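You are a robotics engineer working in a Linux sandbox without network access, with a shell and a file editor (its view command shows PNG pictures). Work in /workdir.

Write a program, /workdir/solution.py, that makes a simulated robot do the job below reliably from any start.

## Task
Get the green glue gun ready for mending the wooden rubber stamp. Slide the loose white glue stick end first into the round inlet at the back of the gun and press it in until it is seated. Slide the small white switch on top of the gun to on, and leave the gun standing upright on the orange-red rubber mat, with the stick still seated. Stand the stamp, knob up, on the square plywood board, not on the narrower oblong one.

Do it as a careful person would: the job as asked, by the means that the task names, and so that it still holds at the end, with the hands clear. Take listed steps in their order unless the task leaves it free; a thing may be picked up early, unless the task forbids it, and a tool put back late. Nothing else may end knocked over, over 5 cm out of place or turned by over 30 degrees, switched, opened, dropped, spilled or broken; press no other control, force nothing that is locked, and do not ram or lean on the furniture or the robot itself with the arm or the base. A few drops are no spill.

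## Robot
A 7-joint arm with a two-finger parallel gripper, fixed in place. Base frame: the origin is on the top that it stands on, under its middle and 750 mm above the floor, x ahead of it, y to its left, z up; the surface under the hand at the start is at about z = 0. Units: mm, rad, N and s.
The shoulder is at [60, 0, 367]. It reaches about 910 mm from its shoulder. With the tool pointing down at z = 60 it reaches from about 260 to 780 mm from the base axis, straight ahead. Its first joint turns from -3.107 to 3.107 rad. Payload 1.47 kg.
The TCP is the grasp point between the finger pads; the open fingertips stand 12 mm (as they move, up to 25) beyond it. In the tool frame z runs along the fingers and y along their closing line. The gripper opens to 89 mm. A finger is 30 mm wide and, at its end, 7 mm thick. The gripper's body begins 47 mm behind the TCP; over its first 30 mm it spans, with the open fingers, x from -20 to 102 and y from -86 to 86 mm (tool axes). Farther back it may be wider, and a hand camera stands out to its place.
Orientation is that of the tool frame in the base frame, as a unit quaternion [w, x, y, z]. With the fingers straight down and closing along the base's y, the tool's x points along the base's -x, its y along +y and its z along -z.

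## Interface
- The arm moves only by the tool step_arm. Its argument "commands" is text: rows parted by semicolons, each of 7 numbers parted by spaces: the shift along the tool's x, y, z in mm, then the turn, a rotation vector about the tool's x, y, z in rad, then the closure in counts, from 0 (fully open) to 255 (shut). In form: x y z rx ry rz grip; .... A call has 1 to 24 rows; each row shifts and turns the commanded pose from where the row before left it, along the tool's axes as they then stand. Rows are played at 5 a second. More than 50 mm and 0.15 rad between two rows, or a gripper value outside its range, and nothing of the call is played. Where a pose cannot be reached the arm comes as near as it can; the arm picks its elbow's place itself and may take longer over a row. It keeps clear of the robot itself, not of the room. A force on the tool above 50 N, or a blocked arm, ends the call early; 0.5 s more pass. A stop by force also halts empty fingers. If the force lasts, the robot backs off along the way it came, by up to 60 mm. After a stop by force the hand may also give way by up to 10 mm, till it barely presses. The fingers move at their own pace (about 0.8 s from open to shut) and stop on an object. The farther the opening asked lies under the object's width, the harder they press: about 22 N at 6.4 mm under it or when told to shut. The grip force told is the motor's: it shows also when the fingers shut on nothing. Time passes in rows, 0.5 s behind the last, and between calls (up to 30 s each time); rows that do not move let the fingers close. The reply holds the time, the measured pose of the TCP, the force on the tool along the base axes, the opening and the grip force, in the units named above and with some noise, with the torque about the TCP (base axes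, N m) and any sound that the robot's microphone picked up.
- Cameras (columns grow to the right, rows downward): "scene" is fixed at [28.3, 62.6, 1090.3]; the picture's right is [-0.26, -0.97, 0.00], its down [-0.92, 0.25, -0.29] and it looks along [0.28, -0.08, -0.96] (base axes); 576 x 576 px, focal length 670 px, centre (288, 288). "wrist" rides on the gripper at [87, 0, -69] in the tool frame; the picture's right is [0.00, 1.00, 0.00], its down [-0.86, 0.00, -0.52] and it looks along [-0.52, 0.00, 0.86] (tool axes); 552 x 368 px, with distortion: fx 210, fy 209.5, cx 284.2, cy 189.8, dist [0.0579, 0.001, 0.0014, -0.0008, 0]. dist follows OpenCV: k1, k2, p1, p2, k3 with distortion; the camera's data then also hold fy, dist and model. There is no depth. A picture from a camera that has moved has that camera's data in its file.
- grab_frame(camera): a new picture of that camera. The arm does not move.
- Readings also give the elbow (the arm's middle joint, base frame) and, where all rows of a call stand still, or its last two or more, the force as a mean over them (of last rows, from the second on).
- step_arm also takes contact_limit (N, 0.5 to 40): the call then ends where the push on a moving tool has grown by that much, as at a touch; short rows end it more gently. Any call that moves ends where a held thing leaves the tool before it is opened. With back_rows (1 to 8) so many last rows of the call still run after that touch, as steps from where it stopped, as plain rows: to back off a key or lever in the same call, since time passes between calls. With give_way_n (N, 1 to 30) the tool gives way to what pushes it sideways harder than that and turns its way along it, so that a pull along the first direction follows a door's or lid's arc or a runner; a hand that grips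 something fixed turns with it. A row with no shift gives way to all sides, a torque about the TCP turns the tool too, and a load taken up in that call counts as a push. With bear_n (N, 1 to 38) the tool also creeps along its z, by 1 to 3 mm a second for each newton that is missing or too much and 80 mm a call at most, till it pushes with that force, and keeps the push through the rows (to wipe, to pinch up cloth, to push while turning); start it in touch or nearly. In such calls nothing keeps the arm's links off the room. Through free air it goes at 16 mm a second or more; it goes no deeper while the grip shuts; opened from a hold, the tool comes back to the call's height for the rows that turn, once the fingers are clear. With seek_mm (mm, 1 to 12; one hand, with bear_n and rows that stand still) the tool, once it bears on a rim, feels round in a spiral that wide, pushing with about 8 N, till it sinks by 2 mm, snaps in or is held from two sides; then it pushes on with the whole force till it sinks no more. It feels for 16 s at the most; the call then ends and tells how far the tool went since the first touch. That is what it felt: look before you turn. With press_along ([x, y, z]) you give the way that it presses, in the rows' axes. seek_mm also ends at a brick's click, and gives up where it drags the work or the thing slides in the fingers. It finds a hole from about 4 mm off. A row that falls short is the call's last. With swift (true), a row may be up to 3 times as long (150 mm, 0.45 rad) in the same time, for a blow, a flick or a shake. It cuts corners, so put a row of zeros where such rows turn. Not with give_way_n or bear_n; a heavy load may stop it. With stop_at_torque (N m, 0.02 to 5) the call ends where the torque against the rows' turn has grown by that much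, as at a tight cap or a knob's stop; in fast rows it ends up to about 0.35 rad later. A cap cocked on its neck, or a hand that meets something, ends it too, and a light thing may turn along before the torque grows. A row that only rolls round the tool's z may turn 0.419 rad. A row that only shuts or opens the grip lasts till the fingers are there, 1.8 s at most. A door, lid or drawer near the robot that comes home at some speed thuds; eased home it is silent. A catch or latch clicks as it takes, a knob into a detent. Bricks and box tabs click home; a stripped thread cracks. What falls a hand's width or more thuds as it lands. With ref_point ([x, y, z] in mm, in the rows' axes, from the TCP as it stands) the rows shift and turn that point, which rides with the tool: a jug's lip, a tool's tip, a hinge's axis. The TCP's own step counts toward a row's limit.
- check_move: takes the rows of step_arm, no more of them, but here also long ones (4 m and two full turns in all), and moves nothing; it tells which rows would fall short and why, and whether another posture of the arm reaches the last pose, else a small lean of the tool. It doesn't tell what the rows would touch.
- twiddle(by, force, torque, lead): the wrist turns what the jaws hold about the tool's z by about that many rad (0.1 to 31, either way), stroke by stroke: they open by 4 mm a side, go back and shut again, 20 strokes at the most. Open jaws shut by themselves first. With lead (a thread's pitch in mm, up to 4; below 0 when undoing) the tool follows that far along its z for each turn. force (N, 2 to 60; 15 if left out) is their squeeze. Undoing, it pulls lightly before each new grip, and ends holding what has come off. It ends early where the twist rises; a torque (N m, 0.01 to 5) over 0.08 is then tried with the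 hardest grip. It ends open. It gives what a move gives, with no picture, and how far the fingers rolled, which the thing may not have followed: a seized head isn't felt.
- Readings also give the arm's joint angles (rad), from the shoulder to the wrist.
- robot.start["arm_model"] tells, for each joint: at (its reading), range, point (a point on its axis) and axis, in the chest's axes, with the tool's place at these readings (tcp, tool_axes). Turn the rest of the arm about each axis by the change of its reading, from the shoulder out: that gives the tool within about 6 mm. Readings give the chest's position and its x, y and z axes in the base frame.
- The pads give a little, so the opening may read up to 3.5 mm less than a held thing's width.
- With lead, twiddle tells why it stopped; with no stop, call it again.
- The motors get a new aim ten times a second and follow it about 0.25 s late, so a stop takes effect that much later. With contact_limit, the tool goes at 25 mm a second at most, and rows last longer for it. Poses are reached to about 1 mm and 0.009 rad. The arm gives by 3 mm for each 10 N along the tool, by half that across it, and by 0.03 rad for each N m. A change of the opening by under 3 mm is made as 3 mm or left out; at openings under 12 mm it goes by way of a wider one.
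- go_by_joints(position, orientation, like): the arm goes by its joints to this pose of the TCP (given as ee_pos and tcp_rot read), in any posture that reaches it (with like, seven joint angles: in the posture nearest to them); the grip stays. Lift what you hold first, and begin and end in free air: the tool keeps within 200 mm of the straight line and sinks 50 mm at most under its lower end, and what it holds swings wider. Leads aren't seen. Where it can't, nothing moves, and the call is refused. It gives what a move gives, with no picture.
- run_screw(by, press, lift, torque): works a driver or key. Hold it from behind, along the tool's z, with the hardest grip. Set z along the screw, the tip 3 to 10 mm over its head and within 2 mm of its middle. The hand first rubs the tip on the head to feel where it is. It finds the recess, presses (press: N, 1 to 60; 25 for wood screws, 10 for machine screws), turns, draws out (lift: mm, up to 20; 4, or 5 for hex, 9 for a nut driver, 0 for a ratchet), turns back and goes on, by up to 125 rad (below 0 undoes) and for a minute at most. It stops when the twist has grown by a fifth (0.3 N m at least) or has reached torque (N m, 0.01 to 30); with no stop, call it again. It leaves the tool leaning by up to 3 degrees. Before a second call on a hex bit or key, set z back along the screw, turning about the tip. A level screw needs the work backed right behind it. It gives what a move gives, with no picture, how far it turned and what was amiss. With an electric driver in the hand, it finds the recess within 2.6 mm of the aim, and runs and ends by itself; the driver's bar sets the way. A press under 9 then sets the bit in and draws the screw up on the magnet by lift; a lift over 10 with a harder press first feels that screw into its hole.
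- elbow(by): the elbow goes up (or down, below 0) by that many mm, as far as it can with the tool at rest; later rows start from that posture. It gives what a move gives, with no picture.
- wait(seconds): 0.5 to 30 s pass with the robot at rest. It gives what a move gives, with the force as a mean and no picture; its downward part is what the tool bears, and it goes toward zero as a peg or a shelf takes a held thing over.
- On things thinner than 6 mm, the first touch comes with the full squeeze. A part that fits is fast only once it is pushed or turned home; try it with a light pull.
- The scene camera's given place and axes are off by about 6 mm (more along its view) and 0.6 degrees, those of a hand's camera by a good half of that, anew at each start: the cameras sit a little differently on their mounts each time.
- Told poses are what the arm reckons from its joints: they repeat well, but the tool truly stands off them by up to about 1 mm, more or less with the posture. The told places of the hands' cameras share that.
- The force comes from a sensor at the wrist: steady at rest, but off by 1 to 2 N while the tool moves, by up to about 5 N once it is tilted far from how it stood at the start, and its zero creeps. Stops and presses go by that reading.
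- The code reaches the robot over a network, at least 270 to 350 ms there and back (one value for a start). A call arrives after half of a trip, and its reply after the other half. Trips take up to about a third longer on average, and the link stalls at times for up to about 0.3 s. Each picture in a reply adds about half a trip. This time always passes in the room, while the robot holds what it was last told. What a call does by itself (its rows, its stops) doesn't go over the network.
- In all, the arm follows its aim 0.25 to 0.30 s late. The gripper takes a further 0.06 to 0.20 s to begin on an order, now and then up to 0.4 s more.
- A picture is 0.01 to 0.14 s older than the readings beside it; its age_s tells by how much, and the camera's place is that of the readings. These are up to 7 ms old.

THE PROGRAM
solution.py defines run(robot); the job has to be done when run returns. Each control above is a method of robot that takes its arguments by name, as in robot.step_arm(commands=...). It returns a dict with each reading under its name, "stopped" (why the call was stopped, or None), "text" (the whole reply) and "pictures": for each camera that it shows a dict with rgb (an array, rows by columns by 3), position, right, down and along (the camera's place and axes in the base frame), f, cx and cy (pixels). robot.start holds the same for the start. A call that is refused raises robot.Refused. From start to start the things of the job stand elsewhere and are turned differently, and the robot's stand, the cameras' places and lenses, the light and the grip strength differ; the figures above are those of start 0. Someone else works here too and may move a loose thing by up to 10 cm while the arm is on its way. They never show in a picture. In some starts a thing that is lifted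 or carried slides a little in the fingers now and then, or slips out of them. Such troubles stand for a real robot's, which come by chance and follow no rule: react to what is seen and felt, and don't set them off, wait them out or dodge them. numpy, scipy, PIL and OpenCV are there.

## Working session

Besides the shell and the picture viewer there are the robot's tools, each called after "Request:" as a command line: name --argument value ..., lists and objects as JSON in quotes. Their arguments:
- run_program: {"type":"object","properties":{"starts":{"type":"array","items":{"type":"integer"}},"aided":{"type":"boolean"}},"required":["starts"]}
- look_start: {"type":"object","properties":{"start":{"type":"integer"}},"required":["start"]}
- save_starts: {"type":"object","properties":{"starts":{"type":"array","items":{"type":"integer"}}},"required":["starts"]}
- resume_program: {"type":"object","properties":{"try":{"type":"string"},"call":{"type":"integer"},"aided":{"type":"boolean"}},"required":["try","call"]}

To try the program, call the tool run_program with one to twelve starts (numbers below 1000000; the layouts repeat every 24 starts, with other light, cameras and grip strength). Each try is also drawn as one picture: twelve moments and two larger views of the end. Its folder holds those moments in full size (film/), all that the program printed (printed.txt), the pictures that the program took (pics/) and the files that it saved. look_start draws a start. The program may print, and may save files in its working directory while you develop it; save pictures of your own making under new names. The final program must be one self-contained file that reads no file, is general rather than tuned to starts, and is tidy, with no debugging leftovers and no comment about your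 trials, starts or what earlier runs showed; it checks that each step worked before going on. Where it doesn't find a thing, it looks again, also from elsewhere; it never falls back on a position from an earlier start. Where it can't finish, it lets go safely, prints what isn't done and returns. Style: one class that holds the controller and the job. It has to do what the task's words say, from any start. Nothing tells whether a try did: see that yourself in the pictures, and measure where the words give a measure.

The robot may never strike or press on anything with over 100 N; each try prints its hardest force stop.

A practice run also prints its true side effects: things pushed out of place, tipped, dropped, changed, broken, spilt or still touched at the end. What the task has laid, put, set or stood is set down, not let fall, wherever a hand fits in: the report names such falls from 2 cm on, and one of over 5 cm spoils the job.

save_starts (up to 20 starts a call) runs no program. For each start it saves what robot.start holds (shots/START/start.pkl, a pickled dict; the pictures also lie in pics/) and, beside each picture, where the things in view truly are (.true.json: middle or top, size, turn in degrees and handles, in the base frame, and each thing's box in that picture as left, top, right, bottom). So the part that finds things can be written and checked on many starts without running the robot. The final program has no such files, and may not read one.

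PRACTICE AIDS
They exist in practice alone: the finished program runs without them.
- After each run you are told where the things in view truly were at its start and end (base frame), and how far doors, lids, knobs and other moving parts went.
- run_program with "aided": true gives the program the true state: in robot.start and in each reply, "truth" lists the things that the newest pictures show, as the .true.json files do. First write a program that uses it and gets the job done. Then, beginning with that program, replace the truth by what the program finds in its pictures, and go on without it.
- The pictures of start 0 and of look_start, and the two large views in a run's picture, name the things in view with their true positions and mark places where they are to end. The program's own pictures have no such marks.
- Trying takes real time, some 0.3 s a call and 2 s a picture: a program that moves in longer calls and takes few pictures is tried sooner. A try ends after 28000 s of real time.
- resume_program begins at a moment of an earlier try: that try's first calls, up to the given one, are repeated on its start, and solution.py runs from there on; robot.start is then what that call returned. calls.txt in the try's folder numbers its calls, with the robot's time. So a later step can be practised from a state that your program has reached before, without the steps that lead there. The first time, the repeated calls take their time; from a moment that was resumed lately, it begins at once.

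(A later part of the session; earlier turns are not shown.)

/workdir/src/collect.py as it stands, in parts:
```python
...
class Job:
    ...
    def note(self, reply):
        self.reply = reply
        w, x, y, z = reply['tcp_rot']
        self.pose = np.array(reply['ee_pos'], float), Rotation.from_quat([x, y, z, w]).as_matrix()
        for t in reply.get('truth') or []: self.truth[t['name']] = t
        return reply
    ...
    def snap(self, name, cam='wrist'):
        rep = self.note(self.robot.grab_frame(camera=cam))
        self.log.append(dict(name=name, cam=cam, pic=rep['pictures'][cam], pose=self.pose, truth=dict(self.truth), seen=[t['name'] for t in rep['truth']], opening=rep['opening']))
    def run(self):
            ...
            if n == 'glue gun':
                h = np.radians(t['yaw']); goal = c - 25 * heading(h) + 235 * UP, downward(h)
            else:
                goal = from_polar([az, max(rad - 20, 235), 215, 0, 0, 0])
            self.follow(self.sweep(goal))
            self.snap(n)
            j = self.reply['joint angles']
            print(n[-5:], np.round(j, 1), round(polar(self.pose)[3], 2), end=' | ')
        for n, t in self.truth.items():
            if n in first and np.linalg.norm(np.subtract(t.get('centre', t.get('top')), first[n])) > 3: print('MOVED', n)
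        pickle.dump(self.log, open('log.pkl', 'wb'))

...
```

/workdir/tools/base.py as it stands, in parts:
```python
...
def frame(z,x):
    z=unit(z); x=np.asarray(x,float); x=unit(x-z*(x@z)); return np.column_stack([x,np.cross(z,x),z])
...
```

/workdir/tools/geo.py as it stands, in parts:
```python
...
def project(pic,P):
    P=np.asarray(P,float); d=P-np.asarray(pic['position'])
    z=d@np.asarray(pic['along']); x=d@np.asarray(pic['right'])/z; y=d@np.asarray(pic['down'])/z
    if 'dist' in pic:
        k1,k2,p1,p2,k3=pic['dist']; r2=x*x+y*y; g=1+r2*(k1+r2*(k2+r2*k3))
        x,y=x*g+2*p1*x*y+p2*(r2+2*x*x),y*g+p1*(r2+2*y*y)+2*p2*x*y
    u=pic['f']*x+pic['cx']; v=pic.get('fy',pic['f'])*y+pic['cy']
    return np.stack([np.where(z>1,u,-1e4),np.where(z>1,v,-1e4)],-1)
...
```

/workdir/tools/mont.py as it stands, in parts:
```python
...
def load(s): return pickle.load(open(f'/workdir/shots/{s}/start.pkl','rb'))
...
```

Request:
run_program --starts '[0,13]' --aided true

```text
start 0: the program crashed; ended at 4 s after 2 calls; force stops 0; side effects: none; picture: runs/018_start0/film.png
truly, at the start (base frame, mm): hot melt stick middle [318.0, 78.0, 5.0], turned -135.0 degrees; glue gun inlet top [472.0, -164.0, 95.0], turned 120.0 degrees; glue gun switch middle [507.0, -173.0, 117.0], slid to 0.0 (shut 0.0, open 9.0); rubber stamp middle [154.0, 327.0, 38.0], turned 56.0 degrees; plywood coaster blank middle [479.0, 204.0, 3.0], turned 72.0 degrees; glue gun middle [454.0, -159.0, 56.0], turned 165.0 degrees; iron rest top [187.0, -189.0, 6.0], turned 43.0 degrees; glue drip tile middle [503.0, 8.0, 3.0], turned 49.0 degrees; dryer switch middle [647.0, 53.0, 58.0], slid to 0.0 (shut 0.0, open 9.0); craft dryer middle [665.0, 71.0, 27.0], turned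 45.0 degrees; flat paste brush middle [547.0, 301.0, 87.0], turned 45.0 degrees
truly, at the end (base frame, mm): hot melt stick middle [318.0, 78.0, 5.0], turned -135.0 degrees; glue gun inlet top [472.0, -164.0, 95.0], turned 120.0 degrees; glue gun switch middle [507.0, -173.0, 117.0], slid to 0.0 (shut 0.0, open 9.0); rubber stamp middle [154.0, 327.0, 38.0], turned 56.0 degrees; plywood coaster blank middle [479.0, 204.0, 3.0], turned 72.0 degrees; glue gun middle [454.0, -159.0, 56.0], turned 165.0 degrees; iron rest top [187.0, -189.0, 6.0], turned 43.0 degrees; blank gift card middle [332.0, 403.0, 0.0], its own corners [[324.0, 329.0, 0.0], [400.0, 431.0, 0.0], [340.0, 477.0, 0.0], [263.0, 375.0, 0.0]], 100% lying open; flat paste brush middle [547.0, 301.0, 87.0], turned 45.0 degrees; plywood offcut middle [470.0, 399.0, 2.0], turned 131.0 degrees; ribbon reel middle [-57.0, 240.0, 8.0], turned 5.0 degrees; brush pot middle [566.0, 283.0, 40.0], turned 45.0 degrees
truly, parts that move: glue gun switch slides from 0 (shut) to 9 (open) mm: 0 at the start, 0 to 0 on the way, 0 at the end; dryer switch slides from 0 (shut) to 9 (open) mm: 0 at the start, 0 to 0 on the way, 0 at the end
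Traceback (most recent call last):
  File "solution.py", line 111, in run
    Job(robot).run()
    ~~~~~~~~~~~~~~^^
  File "solution.py", line 91, in run
    self.snap('survey')
    ~~~~~~~~~^^^^^^^^^^
  File "solution.py", line 76, in snap
    rep = self.note(self.robot.grab_frame(camera=cam))
  File "solution.py", line 43, in note
    w, x, y, z = reply['tcp_rot']
                 ~~~~~^^^^^^^^^^^
KeyError: 'tcp_rot'

start 13: the program crashed; ended at 4 s after 2 calls; force stops 0; side effects: none; picture: runs/018_start13/film.png
truly, at the start (base frame, mm): hot melt stick middle [247.0, 7.0, 5.0], turned -135.0 degrees; glue gun inlet top [379.0, -219.0, 95.0], turned 147.0 degrees; glue gun switch middle [415.0, -221.0, 117.0], slid to 0.0 (shut 0.0, open 9.0); rubber stamp middle [178.0, 98.0, 38.0], turned 143.0 degrees; plywood coaster blank middle [309.0, 57.0, 3.0], turned 28.0 degrees; glue gun middle [360.0, -219.0, 56.0], turned 178.0 degrees; iron rest top [99.0, -246.0, 6.0], turned -131.0 degrees; flat paste brush middle [477.0, 230.0, 87.0], turned 45.0 degrees; glue pump middle [627.0, 264.0, 166.0], slid to -0.0 (shut 0.0, open 13.0); brush pot middle [495.0, 212.0, 40.0], turned 45.0 degrees
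truly, at the end (base frame, mm): hot melt stick middle [247.0, 7.0, 5.0], turned -135.0 degrees; glue gun inlet top [379.0, -219.0, 95.0], turned 147.0 degrees; glue gun switch middle [415.0, -221.0, 117.0], slid to 0.0 (shut 0.0, open 9.0); rubber stamp middle [178.0, 98.0, 38.0], turned 143.0 degrees; plywood coaster blank middle [309.0, 57.0, 3.0], turned 28.0 degrees; glue gun middle [360.0, -219.0, 56.0], turned 178.0 degrees; iron rest top [99.0, -246.0, 6.0], turned -131.0 degrees; blank gift card middle [261.0, 332.0, 0.0], its own corners [[253.0, 259.0, 0.0], [330.0, 360.0, 0.0], [269.0, 406.0, 0.0], [193.0, 305.0, 0.0]], 100% lying open; flat paste brush middle [477.0, 230.0, 87.0], turned 45.0 degrees; plywood offcut middle [400.0, 329.0, 2.0], turned 131.0 degrees; brush pot middle [495.0, 212.0, 40.0], turned 45.0 degrees; scrap bowl middle [283.0, 495.0, 26.0], turned 45.0 degrees; glue pump middle [627.0, 264.0, 166.0], slid to -0.0 (shut 0.0, open 13.0)
truly, parts that move: glue gun switch slides from 0 (shut) to 9 (open) mm: 0 at the start, 0 to 0 on the way, 0 at the end; glue pump slides from 0 (shut) to 13 (open) mm: -0 at the start, -0 to -0 on the way, -0 at the end
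Traceback (most recent call last):
  File "solution.py", line 111, in run
    Job(robot).run()
    ~~~~~~~~~~~~~~^^
  File "solution.py", line 91, in run
    self.snap('survey')
    ~~~~~~~~~^^^^^^^^^^
  File "solution.py", line 76, in snap
    rep = self.note(self.robot.grab_frame(camera=cam))
  File "solution.py", line 43, in note
    w, x, y, z = reply['tcp_rot']
                 ~~~~~^^^^^^^^^^^
KeyError: 'tcp_rot'
```

```bash
cd /workdir && python - <<'E'
s=open('src/collect.py').read()
s=s.replace("rep = self.note(self.robot.grab_frame(camera=cam))","rep = self.robot.grab_frame(camera=cam)\n        for t in rep['truth']: self.truth[t['name']] = t").replace("opening=rep['opening']","opening=self.reply['opening']")
s=s.replace("""        for n, t in self.truth.items():
            if n in first and""","""        for n, t in self.truth.items():
            if n in first and first[n] and""")
open('src/collect.py','w').write(s)
E
cp src/collect.py solution.py
```

```text
(no output)
```

Request:
run_program --starts '[0,13]' --aided true

```text
start 0: the program ran to its end; ended at 36 s after 19 calls; force stops 0; side effects: none; picture: runs/019_start0/film.png
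truly, at the start (base frame, mm): hot melt stick middle [318.0, 78.0, 5.0], turned -135.0 degrees; glue gun inlet top [472.0, -164.0, 95.0], turned 120.0 degrees; glue gun switch middle [507.0, -173.0, 117.0], slid to 0.0 (shut 0.0, open 9.0); rubber stamp middle [154.0, 327.0, 38.0], turned 56.0 degrees; plywood coaster blank middle [479.0, 204.0, 3.0], turned 72.0 degrees; glue gun middle [454.0, -159.0, 56.0], turned 165.0 degrees; iron rest top [187.0, -189.0, 6.0], turned 43.0 degrees; glue drip tile middle [503.0, 8.0, 3.0], turned 49.0 degrees; dryer switch middle [647.0, 53.0, 58.0], slid to 0.0 (shut 0.0, open 9.0); craft dryer middle [665.0, 71.0, 27.0], turned 45.0 degrees; flat paste brush middle [547.0, 301.0, 87.0], turned 45.0 degrees
truly, at the end (base frame, mm): hot melt stick middle [318.0, 78.0, 5.0], turned -135.0 degrees; glue gun inlet top [472.0, -164.0, 95.0], turned 120.0 degrees; glue gun switch middle [507.0, -173.0, 117.0], slid to 0.0 (shut 0.0, open 9.0); rubber stamp middle [154.0, 327.0, 38.0], turned 56.0 degrees; plywood coaster blank middle [479.0, 204.0, 3.0], turned 72.0 degrees; glue gun middle [454.0, -159.0, 56.0], turned 165.0 degrees; iron rest top [187.0, -189.0, 6.0], turned 43.0 degrees; ribbon reel middle [-57.0, 240.0, 8.0], turned 5.0 degrees; blank gift card middle [332.0, 403.0, 0.0], its own corners [[324.0, 329.0, 0.0], [400.0, 431.0, 0.0], [340.0, 477.0, 0.0], [263.0, 375.0, 0.0]], 100% lying open; grey mug middle [-93.0, 384.0, 51.0], turned 71.0 degrees; ribbon reel middle [-134.0, 191.0, 8.0], turned 45.0 degrees; plywood offcut middle [470.0, 399.0, 2.0], turned 131.0 degrees; flat paste brush middle [547.0, 301.0, 87.0], turned 45.0 degrees
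truly, parts that move: glue gun switch slides from 0 (shut) to 9 (open) mm: 0 at the start, 0 to 0 on the way, 0 at the end; dryer switch slides from 0 (shut) to 9 (open) mm: 0 at the start, 0 to 0 on the way, 0 at the end; glue gun trigger slides from 0 (shut) to 13 (open) mm: -0 at the start, -0 to -0 on the way, -0 at the end; glue pump slides from 0 (shut) to 13 (open) mm: -0 at the start, -0 to -0 on the way, -0 at the end
[ 0.94 -1.08  0.01  2.99  0.02  0.74 -0.01]
 rest [-0.3 -0.9 -0.8  2.9 -0.7  1.1  0.5] -0.01 | e gun [-0.   0.1 -0.3  2.3  0.   0.8  3. ] -3.03 | stick [ 0.6 -0.7 -0.3  2.9 -0.3  0.9  0.2] 0.0 | blank [ 0.8  0.1 -0.4  2.3  0.   0.8 -0. ] 0.0 | stamp [ 1.3 -0.3  0.   2.7  0.   0.7 -0. ] 0.0 | MOVED ribbon reel

start 13: the program ran to its end; ended at 32 s after 19 calls; force stops 0; side effects: none; picture: runs/019_start13/film.png
truly, at the start (base frame, mm): hot melt stick middle [247.0, 7.0, 5.0], turned -135.0 degrees; glue gun inlet top [379.0, -219.0, 95.0], turned 147.0 degrees; glue gun switch middle [415.0, -221.0, 117.0], slid to 0.0 (shut 0.0, open 9.0); rubber stamp middle [178.0, 98.0, 38.0], turned 143.0 degrees; plywood coaster blank middle [309.0, 57.0, 3.0], turned 28.0 degrees; glue gun middle [360.0, -219.0, 56.0], turned 178.0 degrees; iron rest top [99.0, -246.0, 6.0], turned -131.0 degrees; flat paste brush middle [477.0, 230.0, 87.0], turned 45.0 degrees; glue pump middle [627.0, 264.0, 166.0], slid to -0.0 (shut 0.0, open 13.0); brush pot middle [495.0, 212.0, 40.0], turned 45.0 degrees
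truly, at the end (base frame, mm): hot melt stick middle [247.0, 7.0, 5.0], turned -135.0 degrees; glue gun inlet top [379.0, -219.0, 95.0], turned 147.0 degrees; glue gun switch middle [415.0, -221.0, 117.0], slid to 0.0 (shut 0.0, open 9.0); rubber stamp middle [178.0, 98.0, 38.0], turned 143.0 degrees; plywood coaster blank middle [309.0, 57.0, 3.0], turned 28.0 degrees; glue gun middle [360.0, -219.0, 56.0], turned 178.0 degrees; iron rest top [99.0, -246.0, 6.0], turned -131.0 degrees; blank gift card middle [261.0, 332.0, 0.0], its own corners [[253.0, 259.0, 0.0], [330.0, 360.0, 0.0], [269.0, 406.0, 0.0], [193.0, 305.0, 0.0]], 100% lying open; glue drip tile middle [433.0, -62.0, 3.0], turned 49.0 degrees; dryer switch middle [576.0, -18.0, 58.0], slid to 0.0 (shut 0.0, open 9.0); glue gun trigger middle [372.0, -219.0, 56.0], slid to -0.0 (shut 0.0, open 13.0); craft dryer middle [594.0, 0.0, 27.0], turned 45.0 degrees
truly, parts that move: glue gun switch slides from 0 (shut) to 9 (open) mm: 0 at the start, 0 to 0 on the way, 0 at the end; glue pump slides from 0 (shut) to 13 (open) mm: -0 at the start, -0 to -0 on the way, -0 at the end; dryer switch slides from 0 (shut) to 9 (open) mm: 0 at the start, 0 to 0 on the way, 0 at the end; glue gun trigger slides from 0 (shut) to 13 (open) mm: -0 at the start, -0 to -0 on the way, -0 at the end
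[ 0.94 -1.08  0.01  2.99  0.01  0.73 -0.01]
 rest [-0.5 -1.2 -1.   2.9 -1.   1.3  0.8] -0.0 | e gun [ 0.2 -0.2 -0.8  2.5 -0.2  0.8  2.7] -2.58 | stick [ 0.7 -1.  -0.8  2.9 -0.7  1.1  0.5] 0.01 | blank [ 0.9 -0.9 -0.8  2.9 -0.7  1.1  0.5] -0.0 | stamp [ 1.2 -0.8 -0.6  3.  -0.6  1.   0.4] -0.0 |
```

```bash
cd /workdir && cat > tools/sheet.py <<'E'
import sys,pickle,cv2,numpy as np
# sheet.py run_dir [cols] [scale] [first] [last]
L=pickle.load(open(sys.argv[1]+'/log.pkl','rb')); cols=int(sys.argv[2]) if len(sys.argv)>2 else 3; sc=float(sys.argv[3]) if len(sys.argv)>3 else 1
a=int(sys.argv[4]) if len(sys.argv)>4 else 0; b=int(sys.argv[5]) if len(sys.argv)>5 else len(L)
ims=[]
for k,e in list(enumerate(L))[a:b]:
    im=e.get('drawn',e['pic']['rgb'])[...,::-1].copy()
    if im.shape[0]!=368: im=cv2.resize(im,(368,368),interpolation=cv2.INTER_AREA); im=np.pad(im,((0,0),(92,92),(0,0)))
    im=cv2.resize(im,None,fx=sc,fy=sc,interpolation=cv2.INTER_AREA)
    cv2.putText(im,f"{k} {e['name']}",(3,14),0,0.5,(0,255,255),1); ims.append(im)
while len(ims)%cols: ims.append(ims[0]*0)
cv2.imwrite('tmp/sheet.png',np.vstack([np.hstack(ims[i:i+cols]) for i in range(0,len(ims),cols)]))
E
python tools/sheet.py runs/019_start13 3 0.9
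```

```text
(no output)
```

View /workdir/tmp/sheet.png

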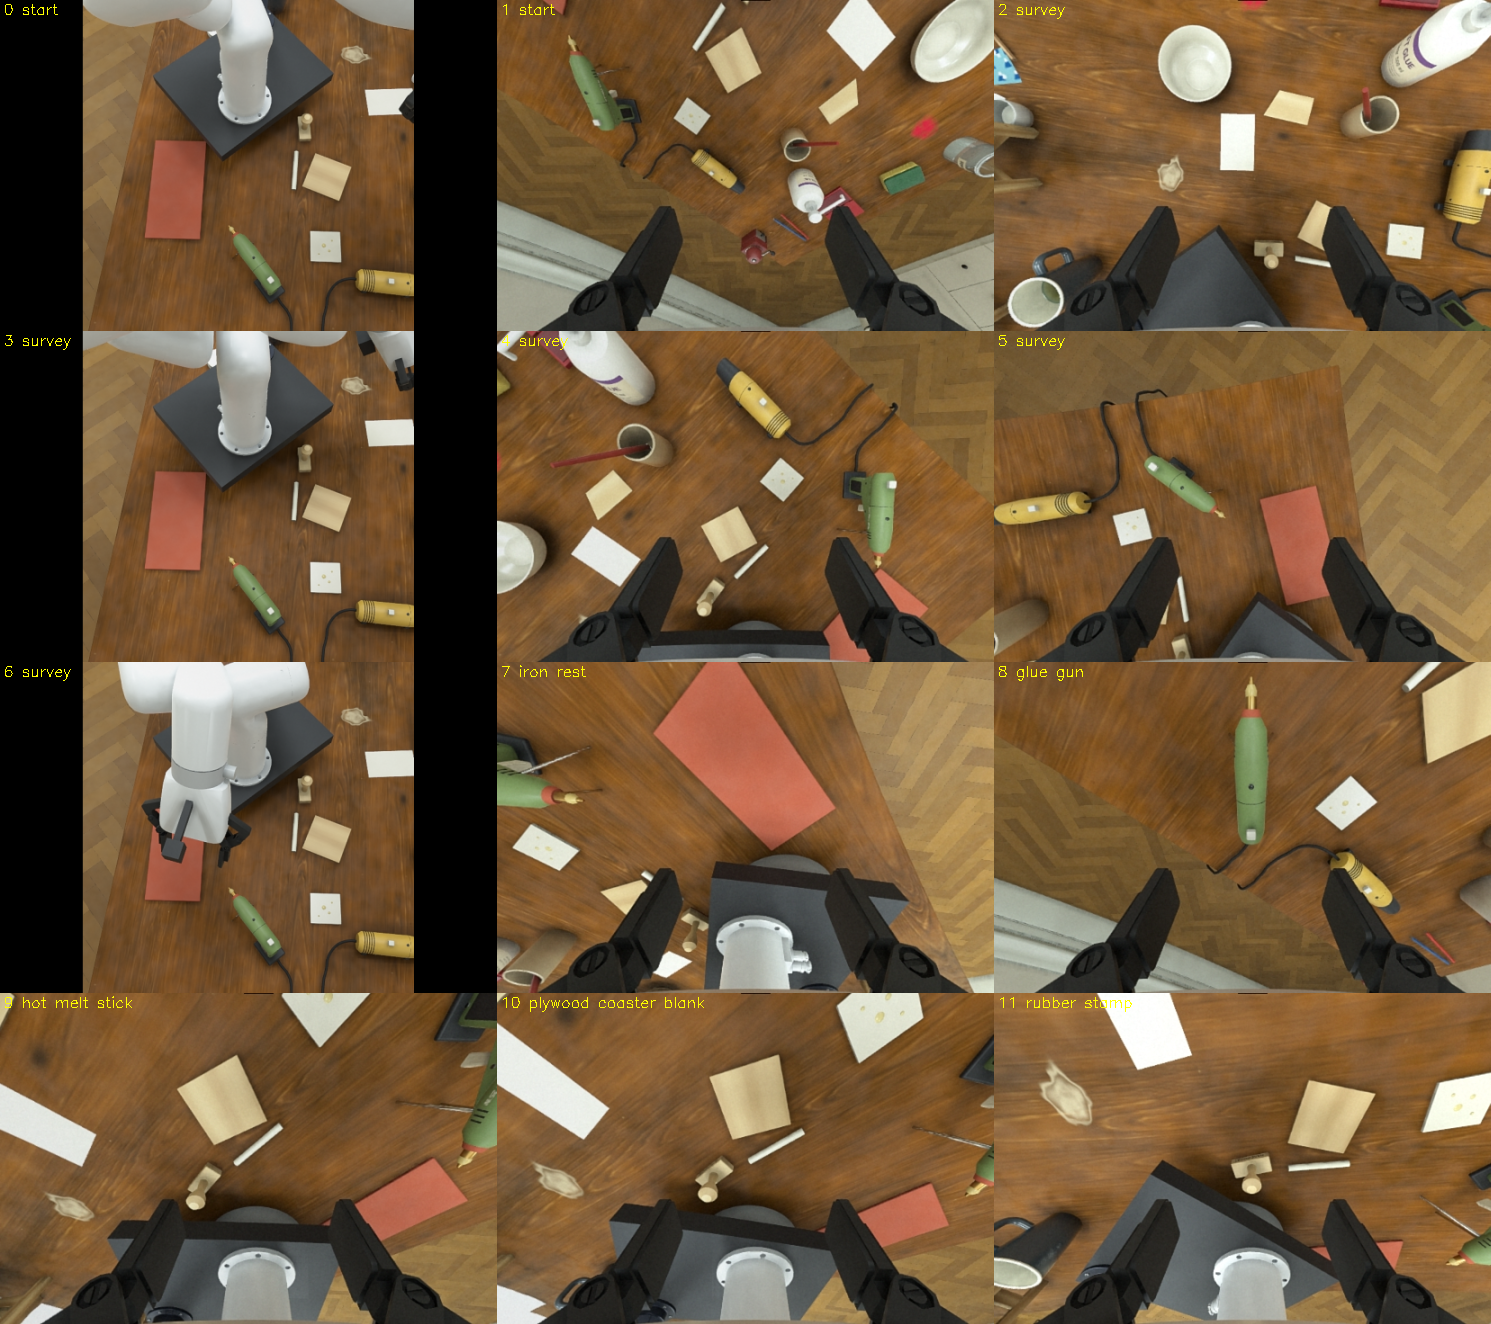

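```bash
cd /workdir && cat > tools/tone.py <<'E'
import pickle,numpy as np,cv2,sys
sys.path.insert(0,'tools')
from geo import *
for d in sys.argv[1:]:
  for e in pickle.load(open(d+'/log.pkl','rb')):
    p=e['pic']; lg=np.log(cv2.GaussianBlur(p['rgb'].astype(np.float32),(0,0),.7)+4); F=np.dstack([lg[...,0]-lg[...,1],lg[...,1]-lg[...,2],lg[...,1]])
    X,Y=np.meshgrid(np.arange(200,500,5.),np.arange(-200,300,5.)); uv=project(p,np.dstack([X,Y,0*X]).reshape(-1,3)).astype(int)
    ok=(uv[:,0]>=0)&(uv[:,1]>=0)&(uv[:,0]<F.shape[1])&(uv[:,1]<F.shape[0]); f=F[uv[ok,1],uv[ok,0]]; f=f[(f[:,0]>.25)&(f[:,1]>.3)]
    print(e['cam'],e['name'][:8],len(f),np.round(np.median(f,0),2),np.round(np.percentile(f,[5,95],axis=0).T.ravel(),2))
E
python tools/tone.py runs/019_start0 runs/019_start13
```

```text
scene start 5468 [0.4  0.72 4.06] [0.35 0.45 0.55 0.98 3.88 4.2 ]
wrist start 4320 [0.41 0.67 4.6 ] [0.37 0.47 0.53 0.89 4.42 4.73]
wrist survey 4352 [0.43 0.73 4.47] [0.38 0.47 0.54 0.93 4.2  4.63]
scene survey 3185 [0.4  0.75 4.05] [0.35 0.47 0.53 1.   3.89 4.2 ]
wrist survey 5042 [0.41 0.66 4.57] [0.36 0.47 0.52 0.87 4.38 4.71]
wrist survey 3415 [0.41 0.64 4.67] [0.35 0.55 0.35 0.79 4.47 4.86]
scene survey 5463 [0.39 0.72 4.11] [0.35 0.45 0.55 0.95 3.95 4.24]
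wrist iron res 4786 [0.41 0.67 4.6 ] [0.37 0.47 0.49 0.82 4.45 4.74]
wrist glue gun 1452 [0.4  0.65 4.6 ] [0.37 0.45 0.53 0.83 4.43 4.71]
wrist hot melt 4733 [0.42 0.67 4.57] [0.37 0.47 0.53 0.89 4.42 4.75]
wrist plywood  4701 [0.4  0.63 4.55] [0.33 0.45 0.43 0.82 4.37 4.73]
wrist rubber s 4375 [0.43 0.74 4.56] [0.38 0.48 0.48 0.94 4.31 4.71]
scene start 4868 [0.37 0.55 4.37] [0.32 0.41 0.44 0.7  4.22 4.52]
wrist start 5055 [0.37 0.62 4.38] [0.31 0.42 0.43 0.82 4.2  4.57]
wrist survey 4013 [0.37 0.64 4.49] [0.32 0.41 0.49 0.83 4.19 4.64]
scene survey 4862 [0.36 0.53 4.4 ] [0.32 0.4  0.42 0.68 4.11 4.52]
wrist survey 4610 [0.36 0.59 4.44] [0.31 0.41 0.45 0.76 4.25 4.61]
wrist survey 3226 [0.37 0.58 4.46] [0.31 0.41 0.46 0.76 4.27 4.57]
scene survey 4865 [0.36 0.52 4.39] [0.32 0.4  0.42 0.67 4.24 4.49]
wrist iron res 3421 [0.37 0.6  4.53] [0.31 0.4  0.47 0.73 4.32 4.63]
wrist glue gun 2621 [0.36 0.58 4.48] [0.32 0.4  0.47 0.75 4.33 4.59]
wrist hot melt 3941 [0.36 0.59 4.43] [0.32 0.4  0.45 0.76 4.24 4.58]
wrist plywood  3857 [0.36 0.57 4.46] [0.32 0.4  0.46 0.76 4.25 4.62]
wrist rubber s 3845 [0.37 0.62 4.53] [0.31 0.41 0.45 0.81 4.3  4.68]
```

```bash
cd /workdir && cat > src/a_geometry.py <<'E'
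"""Load and switch on a glue gun, stand it on its mat, and stand a stamp on the square board.

Lengths are in mm and angles in rad. A thing's place is (x, y, heading) on the table;
a pose of the tool is a pair (point, axes) in the base frame.
"""
from types import SimpleNamespace

import cv2
import numpy as np
from scipy.optimize import minimize
from scipy.spatial.transform import Rotation

UP = np.array([0., 0., 1.])
ARM_AXIS = np.array([60., 0., 0.])


def wrap(angle):
    return (angle + np.pi) % (2 * np.pi) - np.pi


def heading(angle):
    return np.array([np.cos(angle), np.sin(angle), 0.])


def bearing(vector):
    return np.arctan2(vector[1], vector[0])


def turn(vector):
    return Rotation.from_rotvec(vector).as_matrix()


def turn_between(first, second):
    return Rotation.from_matrix(first.T @ second).as_rotvec()


def downward(angle, lean=(0, 0, 0)):
    """Axes of a tool that points down, with its camera towards this heading."""
    return turn(lean) @ turn(angle * UP) @ np.diag([1., -1., -1.])


def at(place, points):
    """Points given in a thing's own frame, in the base frame."""
    cos, sin = np.cos(place[2]), np.sin(place[2])
    return np.asarray(points, float) @ [[cos, sin, 0], [-sin, cos, 0], [0, 0, 1]] + [place[0], place[1], 0]


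def box(xs, ys, zs):
    return np.array([[x, y, z] for x in xs for y in ys for z in zs], float)


def lathe(profile, upright=False, height=0.):
    """Points of a turned part from (position along its axis, radius) pairs."""
    angles = np.linspace(0, 2 * np.pi, 24, endpoint=False)
    points = np.array([[s, r * np.cos(a), r * np.sin(a)] for s, r in profile for a in angles])
    return (points[:, ::-1] if upright else points) + height * UP


def slab(outline, half_width):
    return np.array([[x, y, z] for x, z in outline for y in (-half_width, half_width)], float)
E
cat > src/b_vision.py <<'E'


# The things, each as convex parts in its own frame. The gun's x points to its nozzle.
STICK_LENGTH, STICK_RADIUS = 100., 5.5
INLET_X, BORE_DEPTH, BORE_Z = -79., 60., 95.
SHAPES = {
    'stick': [lathe([(-50, STICK_RADIUS), (50, STICK_RADIUS)], height=STICK_RADIUS)],
    'gun': [lathe([(INLET_X, 13), (-67, 17), (0, 18), (20, 18), (47, 15.5), (62, 10)], height=BORE_Z),
            slab([(-76, 80), (-72, 55), (-38, 53), (30, 78)], 12),
            slab([(-72, 55), (-77, 8), (-46, 8), (-40, 55)], 12)],
    'stamp': [box((-32, 32), (-15, 15), (0, 20)), lathe([(20, 7.5), (42, 7.5)], True),
              lathe([(42, 7.5), (60, 14), (68, 14), (76, 7)], True)],
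    'board': [box((-47.5, 47.5), (-47.5, 47.5), (0, 5))],
    'mat': [box((-125, 125), (-65, 65), (0, 6))],
}
COLOURS = {'stick': 'white', 'gun': 'green', 'stamp': 'wood', 'board': 'wood', 'mat': 'red'}


def ramp(values, middle, width):
    return np.clip((values - middle) / width + .5, 0, 1)


def develop(picture, offset, tones):
    """A view: the picture freed of distortion, as maps of how well each pixel fits each colour.

    Colours are judged against the table top, whose tone for this camera gathers in the list tones.
    """
    lens = np.array([[picture['f'], 0, picture['cx']], [0, picture.get('fy', picture['f']), picture['cy']], [0, 0, 1]])
    axes = np.array([picture['right'], picture['down'], picture['along']], float)
    view = SimpleNamespace(eye=np.asarray(picture['position'], float) + offset, matrix=lens @ axes)
    image = cv2.GaussianBlur(picture['rgb'].astype(np.float32), (0, 0), .6)
    image = np.dstack([image, np.ones_like(image[..., 0])])
    if 'dist' in picture:
        image = cv2.undistort(image, lens, np.asarray(picture['dist'], float))
    view.inside = image[..., 3] > .99
    logs = np.log(image[..., :3] + 4)
    red, yellow, light = logs[..., 0] - logs[..., 1], logs[..., 1] - logs[..., 2], logs[..., 1]

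    top = box(np.arange(200, 500, 4.), np.arange(-200, 300, 4.), [0])
    top = np.array([sample(view, layer, top) for layer in (red, yellow)])
    top = top[:, (top[0] > .25) & (top[1] > .4)]
    if top.shape[1] > 1000:
        tones.append(np.median(top, axis=1))
    tone = np.median(tones, axis=0) if tones else (.43, .65)
    red, yellow = red - np.float32(tone[0]), yellow - np.float32(tone[1])
    table = view.inside & (abs(red) < .07) & (abs(yellow) < .2)
    light = light - np.median(light[table if table.sum() > 1000 else view.inside])
    view.features = red, yellow, light

    pale = -(red + yellow / 2)
    view.colour = {
        'white': ramp(pale, .55, .1) * ramp(light, .55, .4) * ramp(-yellow, .38, .1),
        'green': ramp(yellow / 2 - red, .24, .3) * ramp(-red, .28, .3),
        'wood': ramp(-red, .11, .1) * ramp(-pale, -.56, .1) * ramp(red - yellow / 2, -.24, .1) * ramp(light, .15, .3),
        'red': ramp(red - yellow / 2, .24, .2) * ramp(light, -.3, .3),
        'dark': ramp(pale, .33, .3) * ramp(-light, -.1, .3) * ramp(red - yellow / 2, -.3, .1),
    }
    return view


def project(view, points):
    pixels = (points - view.eye) @ view.matrix.T
    return pixels[..., :2] / np.maximum(pixels[..., 2:], 1)


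def unproject(view, pixels, height):
    rays = np.column_stack([pixels, np.ones(len(pixels))]) @ np.linalg.inv(view.matrix).T
    return view.eye + rays * (height - view.eye[2]) / np.minimum(rays[:, 2:], -.05)


def sample(view, layer, points):
    """A map's values where these points appear, NaN for those outside the picture."""
    columns, rows = np.moveaxis(np.rint(project(view, points)).astype(int), -1, 0)
    index = np.clip(rows, 0, layer.shape[0] - 1), np.clip(columns, 0, layer.shape[1] - 1)
    return np.where((rows == index[0]) & (columns == index[1]) & view.inside[index], layer[index], np.nan)
E
cat > tools/vis.py <<'E'
import sys,pickle,json,glob,numpy as np,cv2
for f in sorted(glob.glob('/workdir/src/[ab]_*.py')): exec(open(f).read())
NAMES={'stick':'hot melt stick','gun':'glue gun','stamp':'rubber stamp','board':'plywood coaster blank','mat':'iron rest'}
def true_place(T,n):
    t=T.get(NAMES[n])
    if t is None: return None
    c=t.get('centre',t.get('top')); return np.array([c[0],c[1],np.radians(t['yaw']+(90 if n in('stick','mat') else 0))])
def shots(ids=range(40)):
    for i in ids:
        s=pickle.load(open(f'/workdir/shots/{i}/start.pkl','rb')); T={}
        for j in (i%24,i%24+24):
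          for g in glob.glob(f'/workdir/shots/{j}/pics/*.true.json'):
            for t in json.load(open(g))['things']: T.setdefault(t['name'],t)
        for cam in ('scene','wrist'):
            w,x,y,z=s['tcp_rot']
            yield dict(name=f'{i}{cam[0]}',cam=cam,pic=s['pictures'][cam],truth=T,pose=(np.array(s['ee_pos']),Rotation.from_quat([x,y,z,w]).as_matrix()))
def logs(*ds):
    for d in ds:
        for k,e in enumerate(pickle.load(open(f'/workdir/runs/{d}/log.pkl','rb'))):
            e['name']=f"{d[-7:]}:{k}"; yield e
def paint(v):
    c=v.colour; out=np.zeros(v.inside.shape+(3,),np.float32)
    for n,col in dict(white=(255,255,255),green=(0,255,0),wood=(0,200,255),red=(0,0,255),dark=(160,60,0)).items(): out+=c[n][...,None]*np.float32(col)
    return np.clip(out*v.inside[...,None],0,255).astype(np.uint8)
E
python - <<'E'
exec(open('tools/vis.py').read())
ims=[]
E=list(logs('019_start0','019_start13'))
for e in [E[k] for k in (2,4,7,8,9,11,14,16,20,21,22,23)]:
    v=develop(e['pic'],0,[]); ims.append(paint(v))
cv2.imwrite('tmp/f.png',np.vstack([np.hstack(ims[i:i+3]) for i in range(0,12,3)]))
E
```

```text
(no output)
```

View /workdir/tmp/f.png

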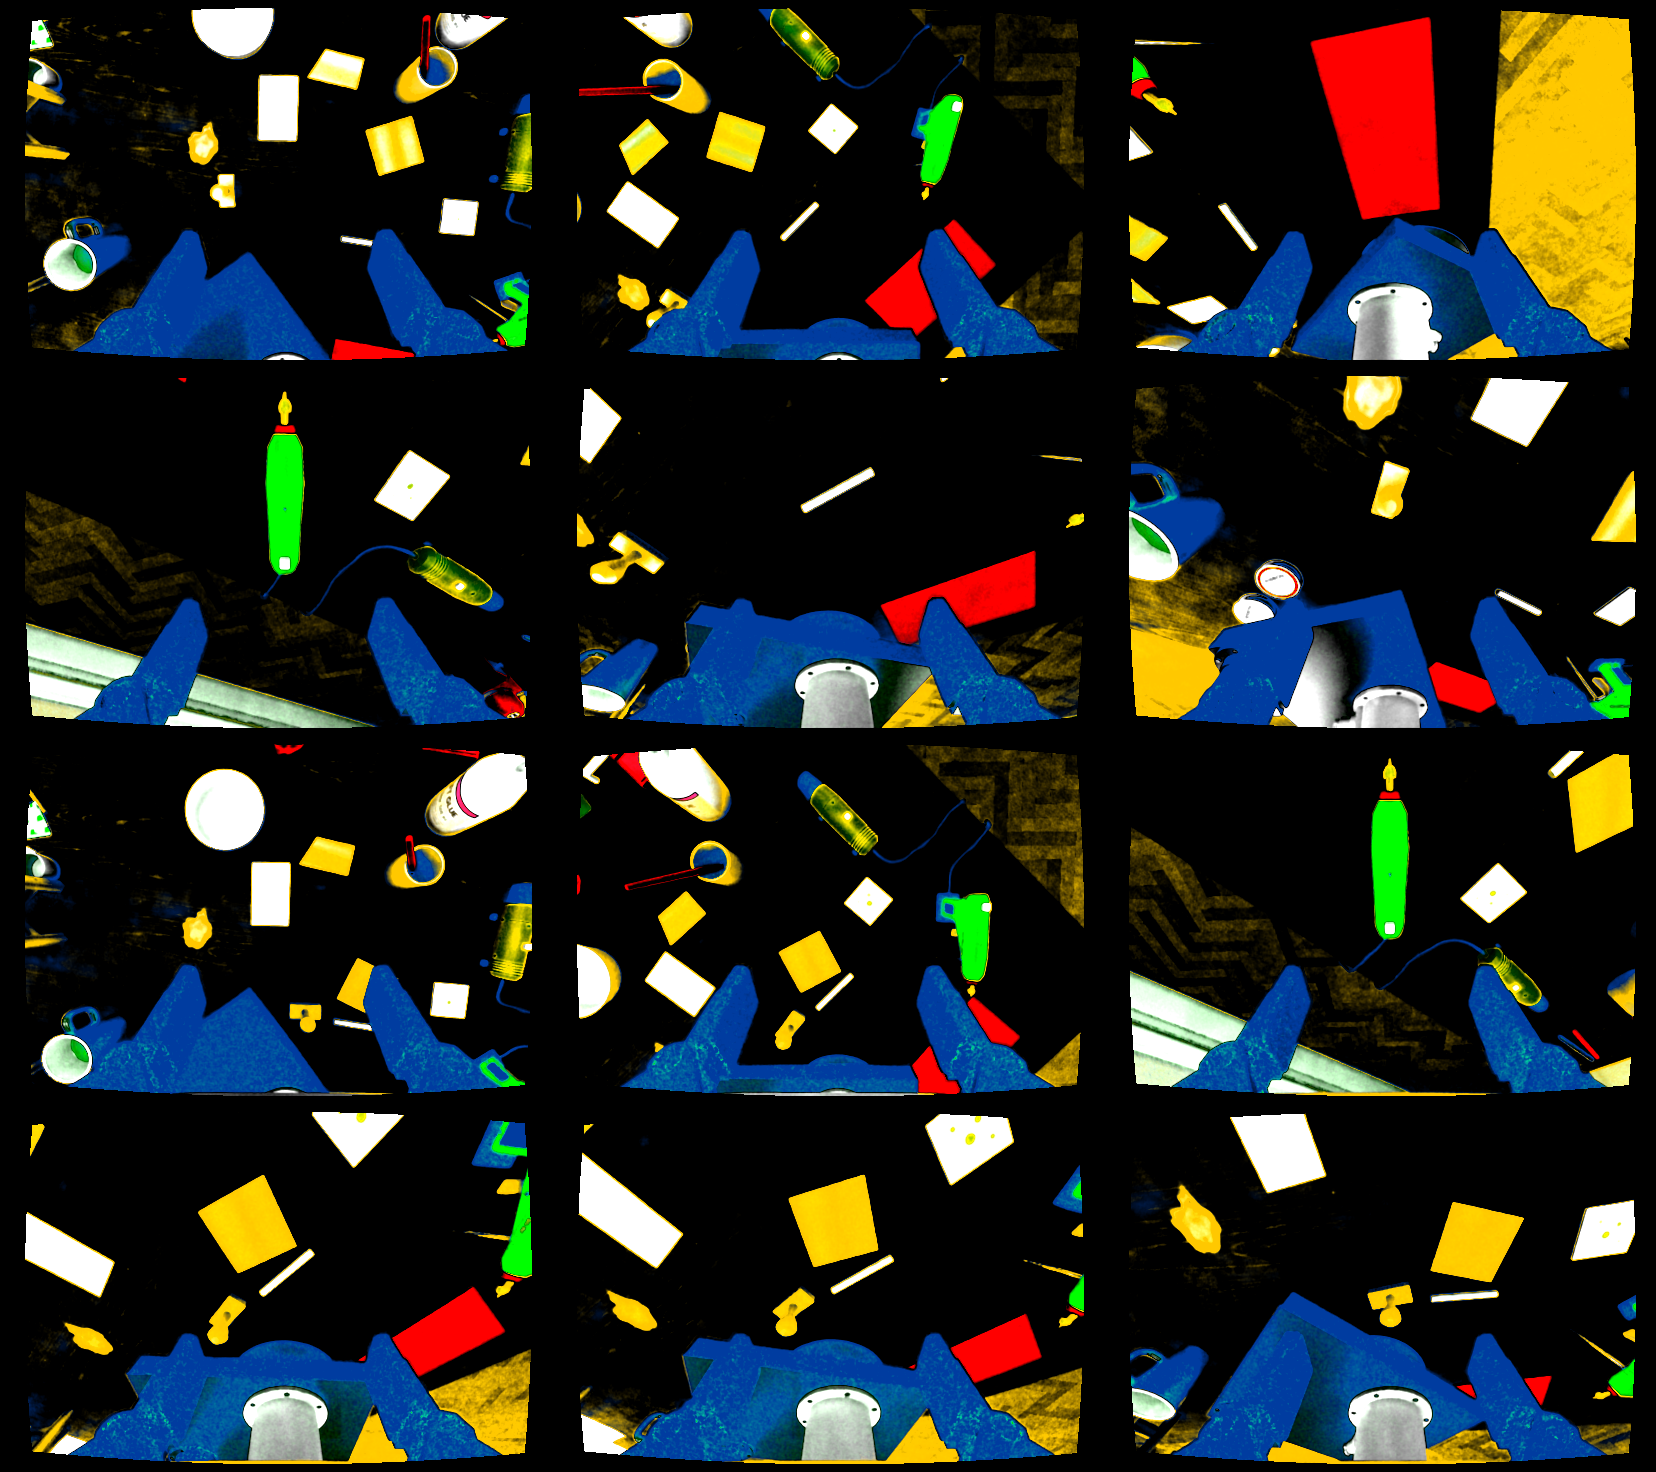

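```bash
cd /workdir && python - <<'E'
s=open('src/b_vision.py').read()
s=s.replace("ramp(-pale, -.56, .1)","ramp(-pale, -.6, .08)").replace("ramp(-red, .11, .1)","ramp(-red, .13, .1)")
s+='''

class_placeholder = None
'''
s=s.replace("\n\nclass_placeholder = None\n",'''

def window(view, colour, parts, margin, size, hidden):
    """A rescaled cut-out round these parts, in which outlines are compared with a colour."""
    pixels = project(view, np.vstack(parts))
    centre = np.vstack(parts).mean(axis=0)
    per_mm = np.linalg.norm(view.matrix[0] - view.matrix[2] * (view.matrix[0] @ view.matrix[2])) / max(
        (centre - view.eye) @ view.matrix[2], 30)
    low = np.maximum(pixels.min(axis=0), -150) - margin * per_mm - 4
    high = np.minimum(pixels.max(axis=0), 700) + margin * per_mm + 4
    zoom = size / max(*(high - low), 8)
    shape = tuple(np.maximum((high - low) * zoom, 8).astype(int))
    warp = np.column_stack([np.eye(2) * zoom, -low * zoom])
    match = cv2.warpAffine(view.colour[colour], warp, shape)
    seen = cv2.warpAffine(view.inside.astype(np.float32), warp, shape)
    for name in hidden:
        seen *= 1 - cv2.warpAffine(view.colour[name], warp, shape) * (1 - match)
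    reach = (4 * per_mm + 1.5) * zoom
    around = cv2.GaussianBlur(match * seen, (0, 0), reach) / (cv2.GaussianBlur(seen, (0, 0), reach) + 1e-3)

    def draw(parts):
        mask = np.zeros(match.shape, np.uint8)
        for part in parts:
            corners = np.clip((project(view, part) - low) * zoom, -1e4, 1e4)
            cv2.fillConvexPoly(mask, cv2.convexHull(np.int32(corners * 16)), 1, cv2.LINE_8, 4)
        return mask

    return SimpleNamespace(draw=draw, low=low, zoom=zoom, reach=reach, vote=(2 * match - 1) * seen,
                           gain=(match - .25 - around / 2) * seen)


def fit(view, colour, model, start, steps, hidden=('dark',)):
    """Adjust a model's parameters till its outline covers the colour; gives (quality, parameters).

    The quality is 1 where the outline is filled, free all round and fully in view.
    """
    start, steps = np.asarray(start, float), np.asarray(steps, float)
    cut = window(view, colour, model(start), 14, 330, hidden)

    def loss(change):
        mask = cut.draw(model(start + change * steps))
        return -cv2.mean(cut.gain, mask)[0] * cv2.countNonZero(mask) + change @ change

    best = np.zeros(len(start))
    for spread in (1., -.4):
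        simplex = np.vstack([best, best + spread * np.eye(len(start))])
        best = minimize(loss, best, method='Nelder-Mead',
                        options={'initial_simplex': simplex, 'xatol': .02, 'fatol': 5., 'maxfev': 150}).x
    mask = cut.draw(model(start + best * steps))
    outside = cv2.distanceTransform(1 - mask, cv2.DIST_L2, 3)
    ring = ((outside > cut.zoom) & (outside < cut.zoom + cut.reach)).astype(np.uint8)
    return min(cv2.mean(cut.vote, mask)[0], -cv2.mean(cut.vote, ring)[0]), start + best * steps


def model_of(name):
    return lambda place: [at(place, part) for part in SHAPES[name]]


def refine(view, name, place):
    hidden = ('dark', 'white') if name == 'gun' else ('dark',)
    return fit(view, COLOURS[name], model_of(name), place, (3, 3, .06), hidden)


def find(view, name):
    """Every place where the view shows something like this thing, as (quality, place), best first."""
    points = np.vstack(SHAPES[name])
    length, height = np.linalg.norm(np.ptp(points, axis=0)), points[:, 2].mean()
    mask = ((view.colour[COLOURS[name]] > .5) & view.inside).astype(np.uint8)
    mask = cv2.morphologyEx(mask, cv2.MORPH_OPEN, np.ones((2, 2) if name == 'stick' else (3, 3)))
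    found = []
    for contour in cv2.findContours(mask, cv2.RETR_EXTERNAL, cv2.CHAIN_APPROX_NONE)[0]:
        if cv2.contourArea(contour) < 40:
            continue
        centre, sides, _ = cv2.minAreaRect(np.float32(unproject(view, contour[:, 0], height)[:, :2]))
        if not (.4 * length < max(sides) < 2.2 * length and 90 < np.hypot(*(centre - ARM_AXIS[:2])) < 720):
            continue
        cut = window(view, COLOURS[name], model_of(name)([*centre, 0]) + model_of(name)([*centre, np.pi / 2]),
                     max(sides) / 2, 130, ('dark',))
        anchor = (project(view, np.array([*centre, height])) - cut.low) * cut.zoom
        guesses = []
        for angle in np.arange(0, 2 * np.pi if name == 'gun' else np.pi, np.pi / 18):
            outline = cut.draw(model_of(name)([*centre, angle]))
            left, top, width, depth = cv2.boundingRect(outline)
            if width:
                scores = cv2.matchTemplate(cut.gain, np.float32(outline[top:top + depth, left:left + width]), cv2.TM_CCORR)
                _, score, _, corner = cv2.minMaxLoc(scores)
                pixel = (anchor + corner - (left, top)) / cut.zoom + cut.low
                guesses.append((score, [*unproject(view, [pixel], height)[0, :2], angle]))
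        if guesses:
            found.append(refine(view, name, max(guesses)[1]))
    return sorted(found, key=lambda entry: -entry[0])
''')
open('src/b_vision.py','w').write(s)
E
cat > tools/t_find.py <<'E'
import time
exec(open('/workdir/tools/vis.py').read())
cv2.setNumThreads(1)
src=list(logs(*sys.argv[2:])) if sys.argv[1]=='log' else list(shots(range(int(sys.argv[2]),int(sys.argv[3]))))
t0=time.time()
for e in src:
    v=develop(e['pic'],0,[]); line=f"{e['name']:>10} "
    for n in SHAPES:
        tp=true_place(e['truth'],n); F=find(v,n); good='   -          '; bad=0
        for q,p in F:
            d=np.hypot(*(p-tp)[:2]) if tp is not None else 999
            if d<35:
                per={'gun':2*np.pi,'board':np.pi/2}.get(n,np.pi); a=np.degrees((p[2]-tp[2]+per/2)%per-per/2)
                if good.strip()=='-': good=f'{q:5.2f} {d:3.0f} {a:4.0f}'
            else: bad=max(bad,q)
        line+=f"|{good} "+(f'{bad:.2f}' if bad>.2 else '    ')
    print(line)
print(list(SHAPES),(time.time()-t0)/len(src))
E
python tools/t_find.py log 019_start0 019_start13
```

```text
 _start0:0 | 0.86   7   -0     | 0.76  10   -0     | 0.90   4   -0 0.36| 0.98   5   -0 0.27| 0.64  10   -1     
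 _start0:1 | 0.85   2    0     | 0.70   3    0     |   -           0.34| 0.98   4    0 0.25| 0.07   3   -2     
 _start0:2 | 0.39   5    1 0.32| 0.22  13   -4     | 0.28   3    0 0.69| 0.96   5   -0 0.30| 0.13   9    0     
 _start0:3 |   -               | 0.75  10   -0     | 0.90   4   -1 0.36| 0.98   5   -0 0.26| 0.39  11   -0     
 _start0:4 | 0.78   1    0     | 0.75   1    0     | 0.21   5   18 0.37| 0.99   2   -0     | 0.46   4    0     
 _start0:5 |   -               | 0.75   2    0     |   -               | 0.92   5    1     | 0.94   2    0     
 _start0:6 | 0.85   7   -0     | 0.77  10   -0     | 0.91   4   -0 0.37| 0.98   5   -0 0.27| 0.13  10    0     
 _start0:7 | 0.59   4   -0     |   -               | 0.05  13   11 0.22| 0.42  10    1 0.21| 0.96   2   -0     
 _start0:8 |   -               | 0.84   2   -0     |   -               |   -               |   -               
 _start0:9 | 0.75   2    0     |   -               | 0.27   7    7     |   -               | 0.65   4    0     
_start0:10 | 0.29   3    0 0.31| 0.38   7   -3     | 0.29   7   -5 0.57| 0.99   2   -0 0.41|-0.08  14   16     
_start0:11 | 0.56   6    0     |   -               | 0.77   2    0 0.39| 0.32   8   -0     | 0.58  14    3     
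 start13:0 | 0.65   6   -0     | 0.78   1   -1     | 0.72   6   -2 0.50| 0.98   6    0     | 0.95   6    1     
 start13:1 | 0.72   2    0     | 0.70   3    1 0.22|   -           0.34| 0.99   3    1 0.26|   -               
 start13:2 | 0.36   8    2     |   -               | 0.56   3   -2 0.62| 0.46   4   -0 0.22|   -               
 start13:3 | 0.50   6    0     | 0.78   1   -1     | 0.53   6   -3 0.50| 0.97   6   -0     | 0.95   5    1     
 start13:4 | 0.57   2   -1     | 0.75   3    1     | 0.75   3    1 0.33| 0.98   3   -0     | 0.22   6    1     
 start13:5 | 0.49   5    1     | 0.76   3   -1     | 0.24   7  -12 0.24|   -               | 0.80   4    1     
 start13:6 | 0.44   7   -0     | 0.78   2   -1     | 0.67   6   -2 0.49| 0.98   6    0     | 0.24   6    1     
 start13:7 |   -               |   -               | 0.08   3   12 0.33| 0.47   6    1     | 0.88   2    1     
 start13:8 |   -               | 0.82   2    0     |   -           0.20| 0.49   6    0 0.22|   -               
 start13:9 | 0.64   2    0     | 0.08   6   -3     | 0.69   2    1     | 0.98   1    0     | 0.60   8    1     
start13:10 | 0.50   3    1     |   -               | 0.65   2    4     | 0.98   2    0     | 0.49   8    1     
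start13:11 | 0.46   3    1     |   -               | 0.58   2    3     | 0.96   3    0     |   -               
['stick', 'gun', 'stamp', 'board', 'mat'] 0.38265230258305866
```

```bash
cd /workdir && cat > tools/zoom.py <<'E'
def zoom(e,v,n,place,size=200,model=None):
    p=e['pic']; K=np.array([[p['f'],0,p['cx']],[0,p.get('fy',p['f']),p['cy']],[0,0,1]])
    im=cv2.undistort(p['rgb'],K,np.array(p['dist'])) if 'dist' in p else p['rgb']
    parts=(model or model_of(n))(place); px=project(v,np.vstack(parts)); c=(px.min(0)+px.max(0))/2; r=np.ptp(px,axis=0).max()*.75+4; z=size/2/r
    M=np.array([[z,0,-(c[0]-r)*z],[0,z,-(c[1]-r)*z]])
    a=cv2.warpAffine(im[...,::-1].copy(),M,(size,size),flags=cv2.INTER_CUBIC); b=cv2.warpAffine(paint(v),M,(size,size)); a2=a.copy()
    m=np.zeros((size,size),np.uint8)
    for part in parts: cv2.fillConvexPoly(m,cv2.convexHull(np.int32((project(v,part)-c+r)*z*16)),1,8,4)
    cs=cv2.findContours(m,cv2.RETR_LIST,cv2.CHAIN_APPROX_NONE)[0]
    cv2.drawContours(b,cs,-1,(255,0,255),1); cv2.drawContours(a2,cs,-1,(255,0,255),1)
    cv2.putText(a,e['name'][-10:],(2,12),0,.4,(0,255,255),1)
    return np.vstack([a,a2,b])
def save(ims,cols=8):
    while len(ims)%cols: ims.append(ims[0]*0)
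    cv2.imwrite('/workdir/tmp/f.png',np.vstack([np.hstack(ims[i:i+cols]) for i in range(0,len(ims),cols)]))
E
python - <<'E'
exec(open('tools/vis.py').read()); exec(open('tools/zoom.py').read())
E=list(logs('019_start0','019_start13')); ims=[]
for k in (0,2,9,10,11,12,14,16,20,21,22,23):
    e=E[k]; v=develop(e['pic'],0,[]); tp=true_place(e['truth'],'stamp'); q,p=refine(v,'stamp',tp); ims.append(zoom(e,v,'stamp',p))
for e in list(shots([18,14]))[:4]:
    v=develop(e['pic'],0,[]); tp=true_place(e['truth'],'stamp'); q,p=refine(v,'stamp',tp); ims.append(zoom(e,v,'stamp',p))
save(ims)
E
```

```text
(no output)
```

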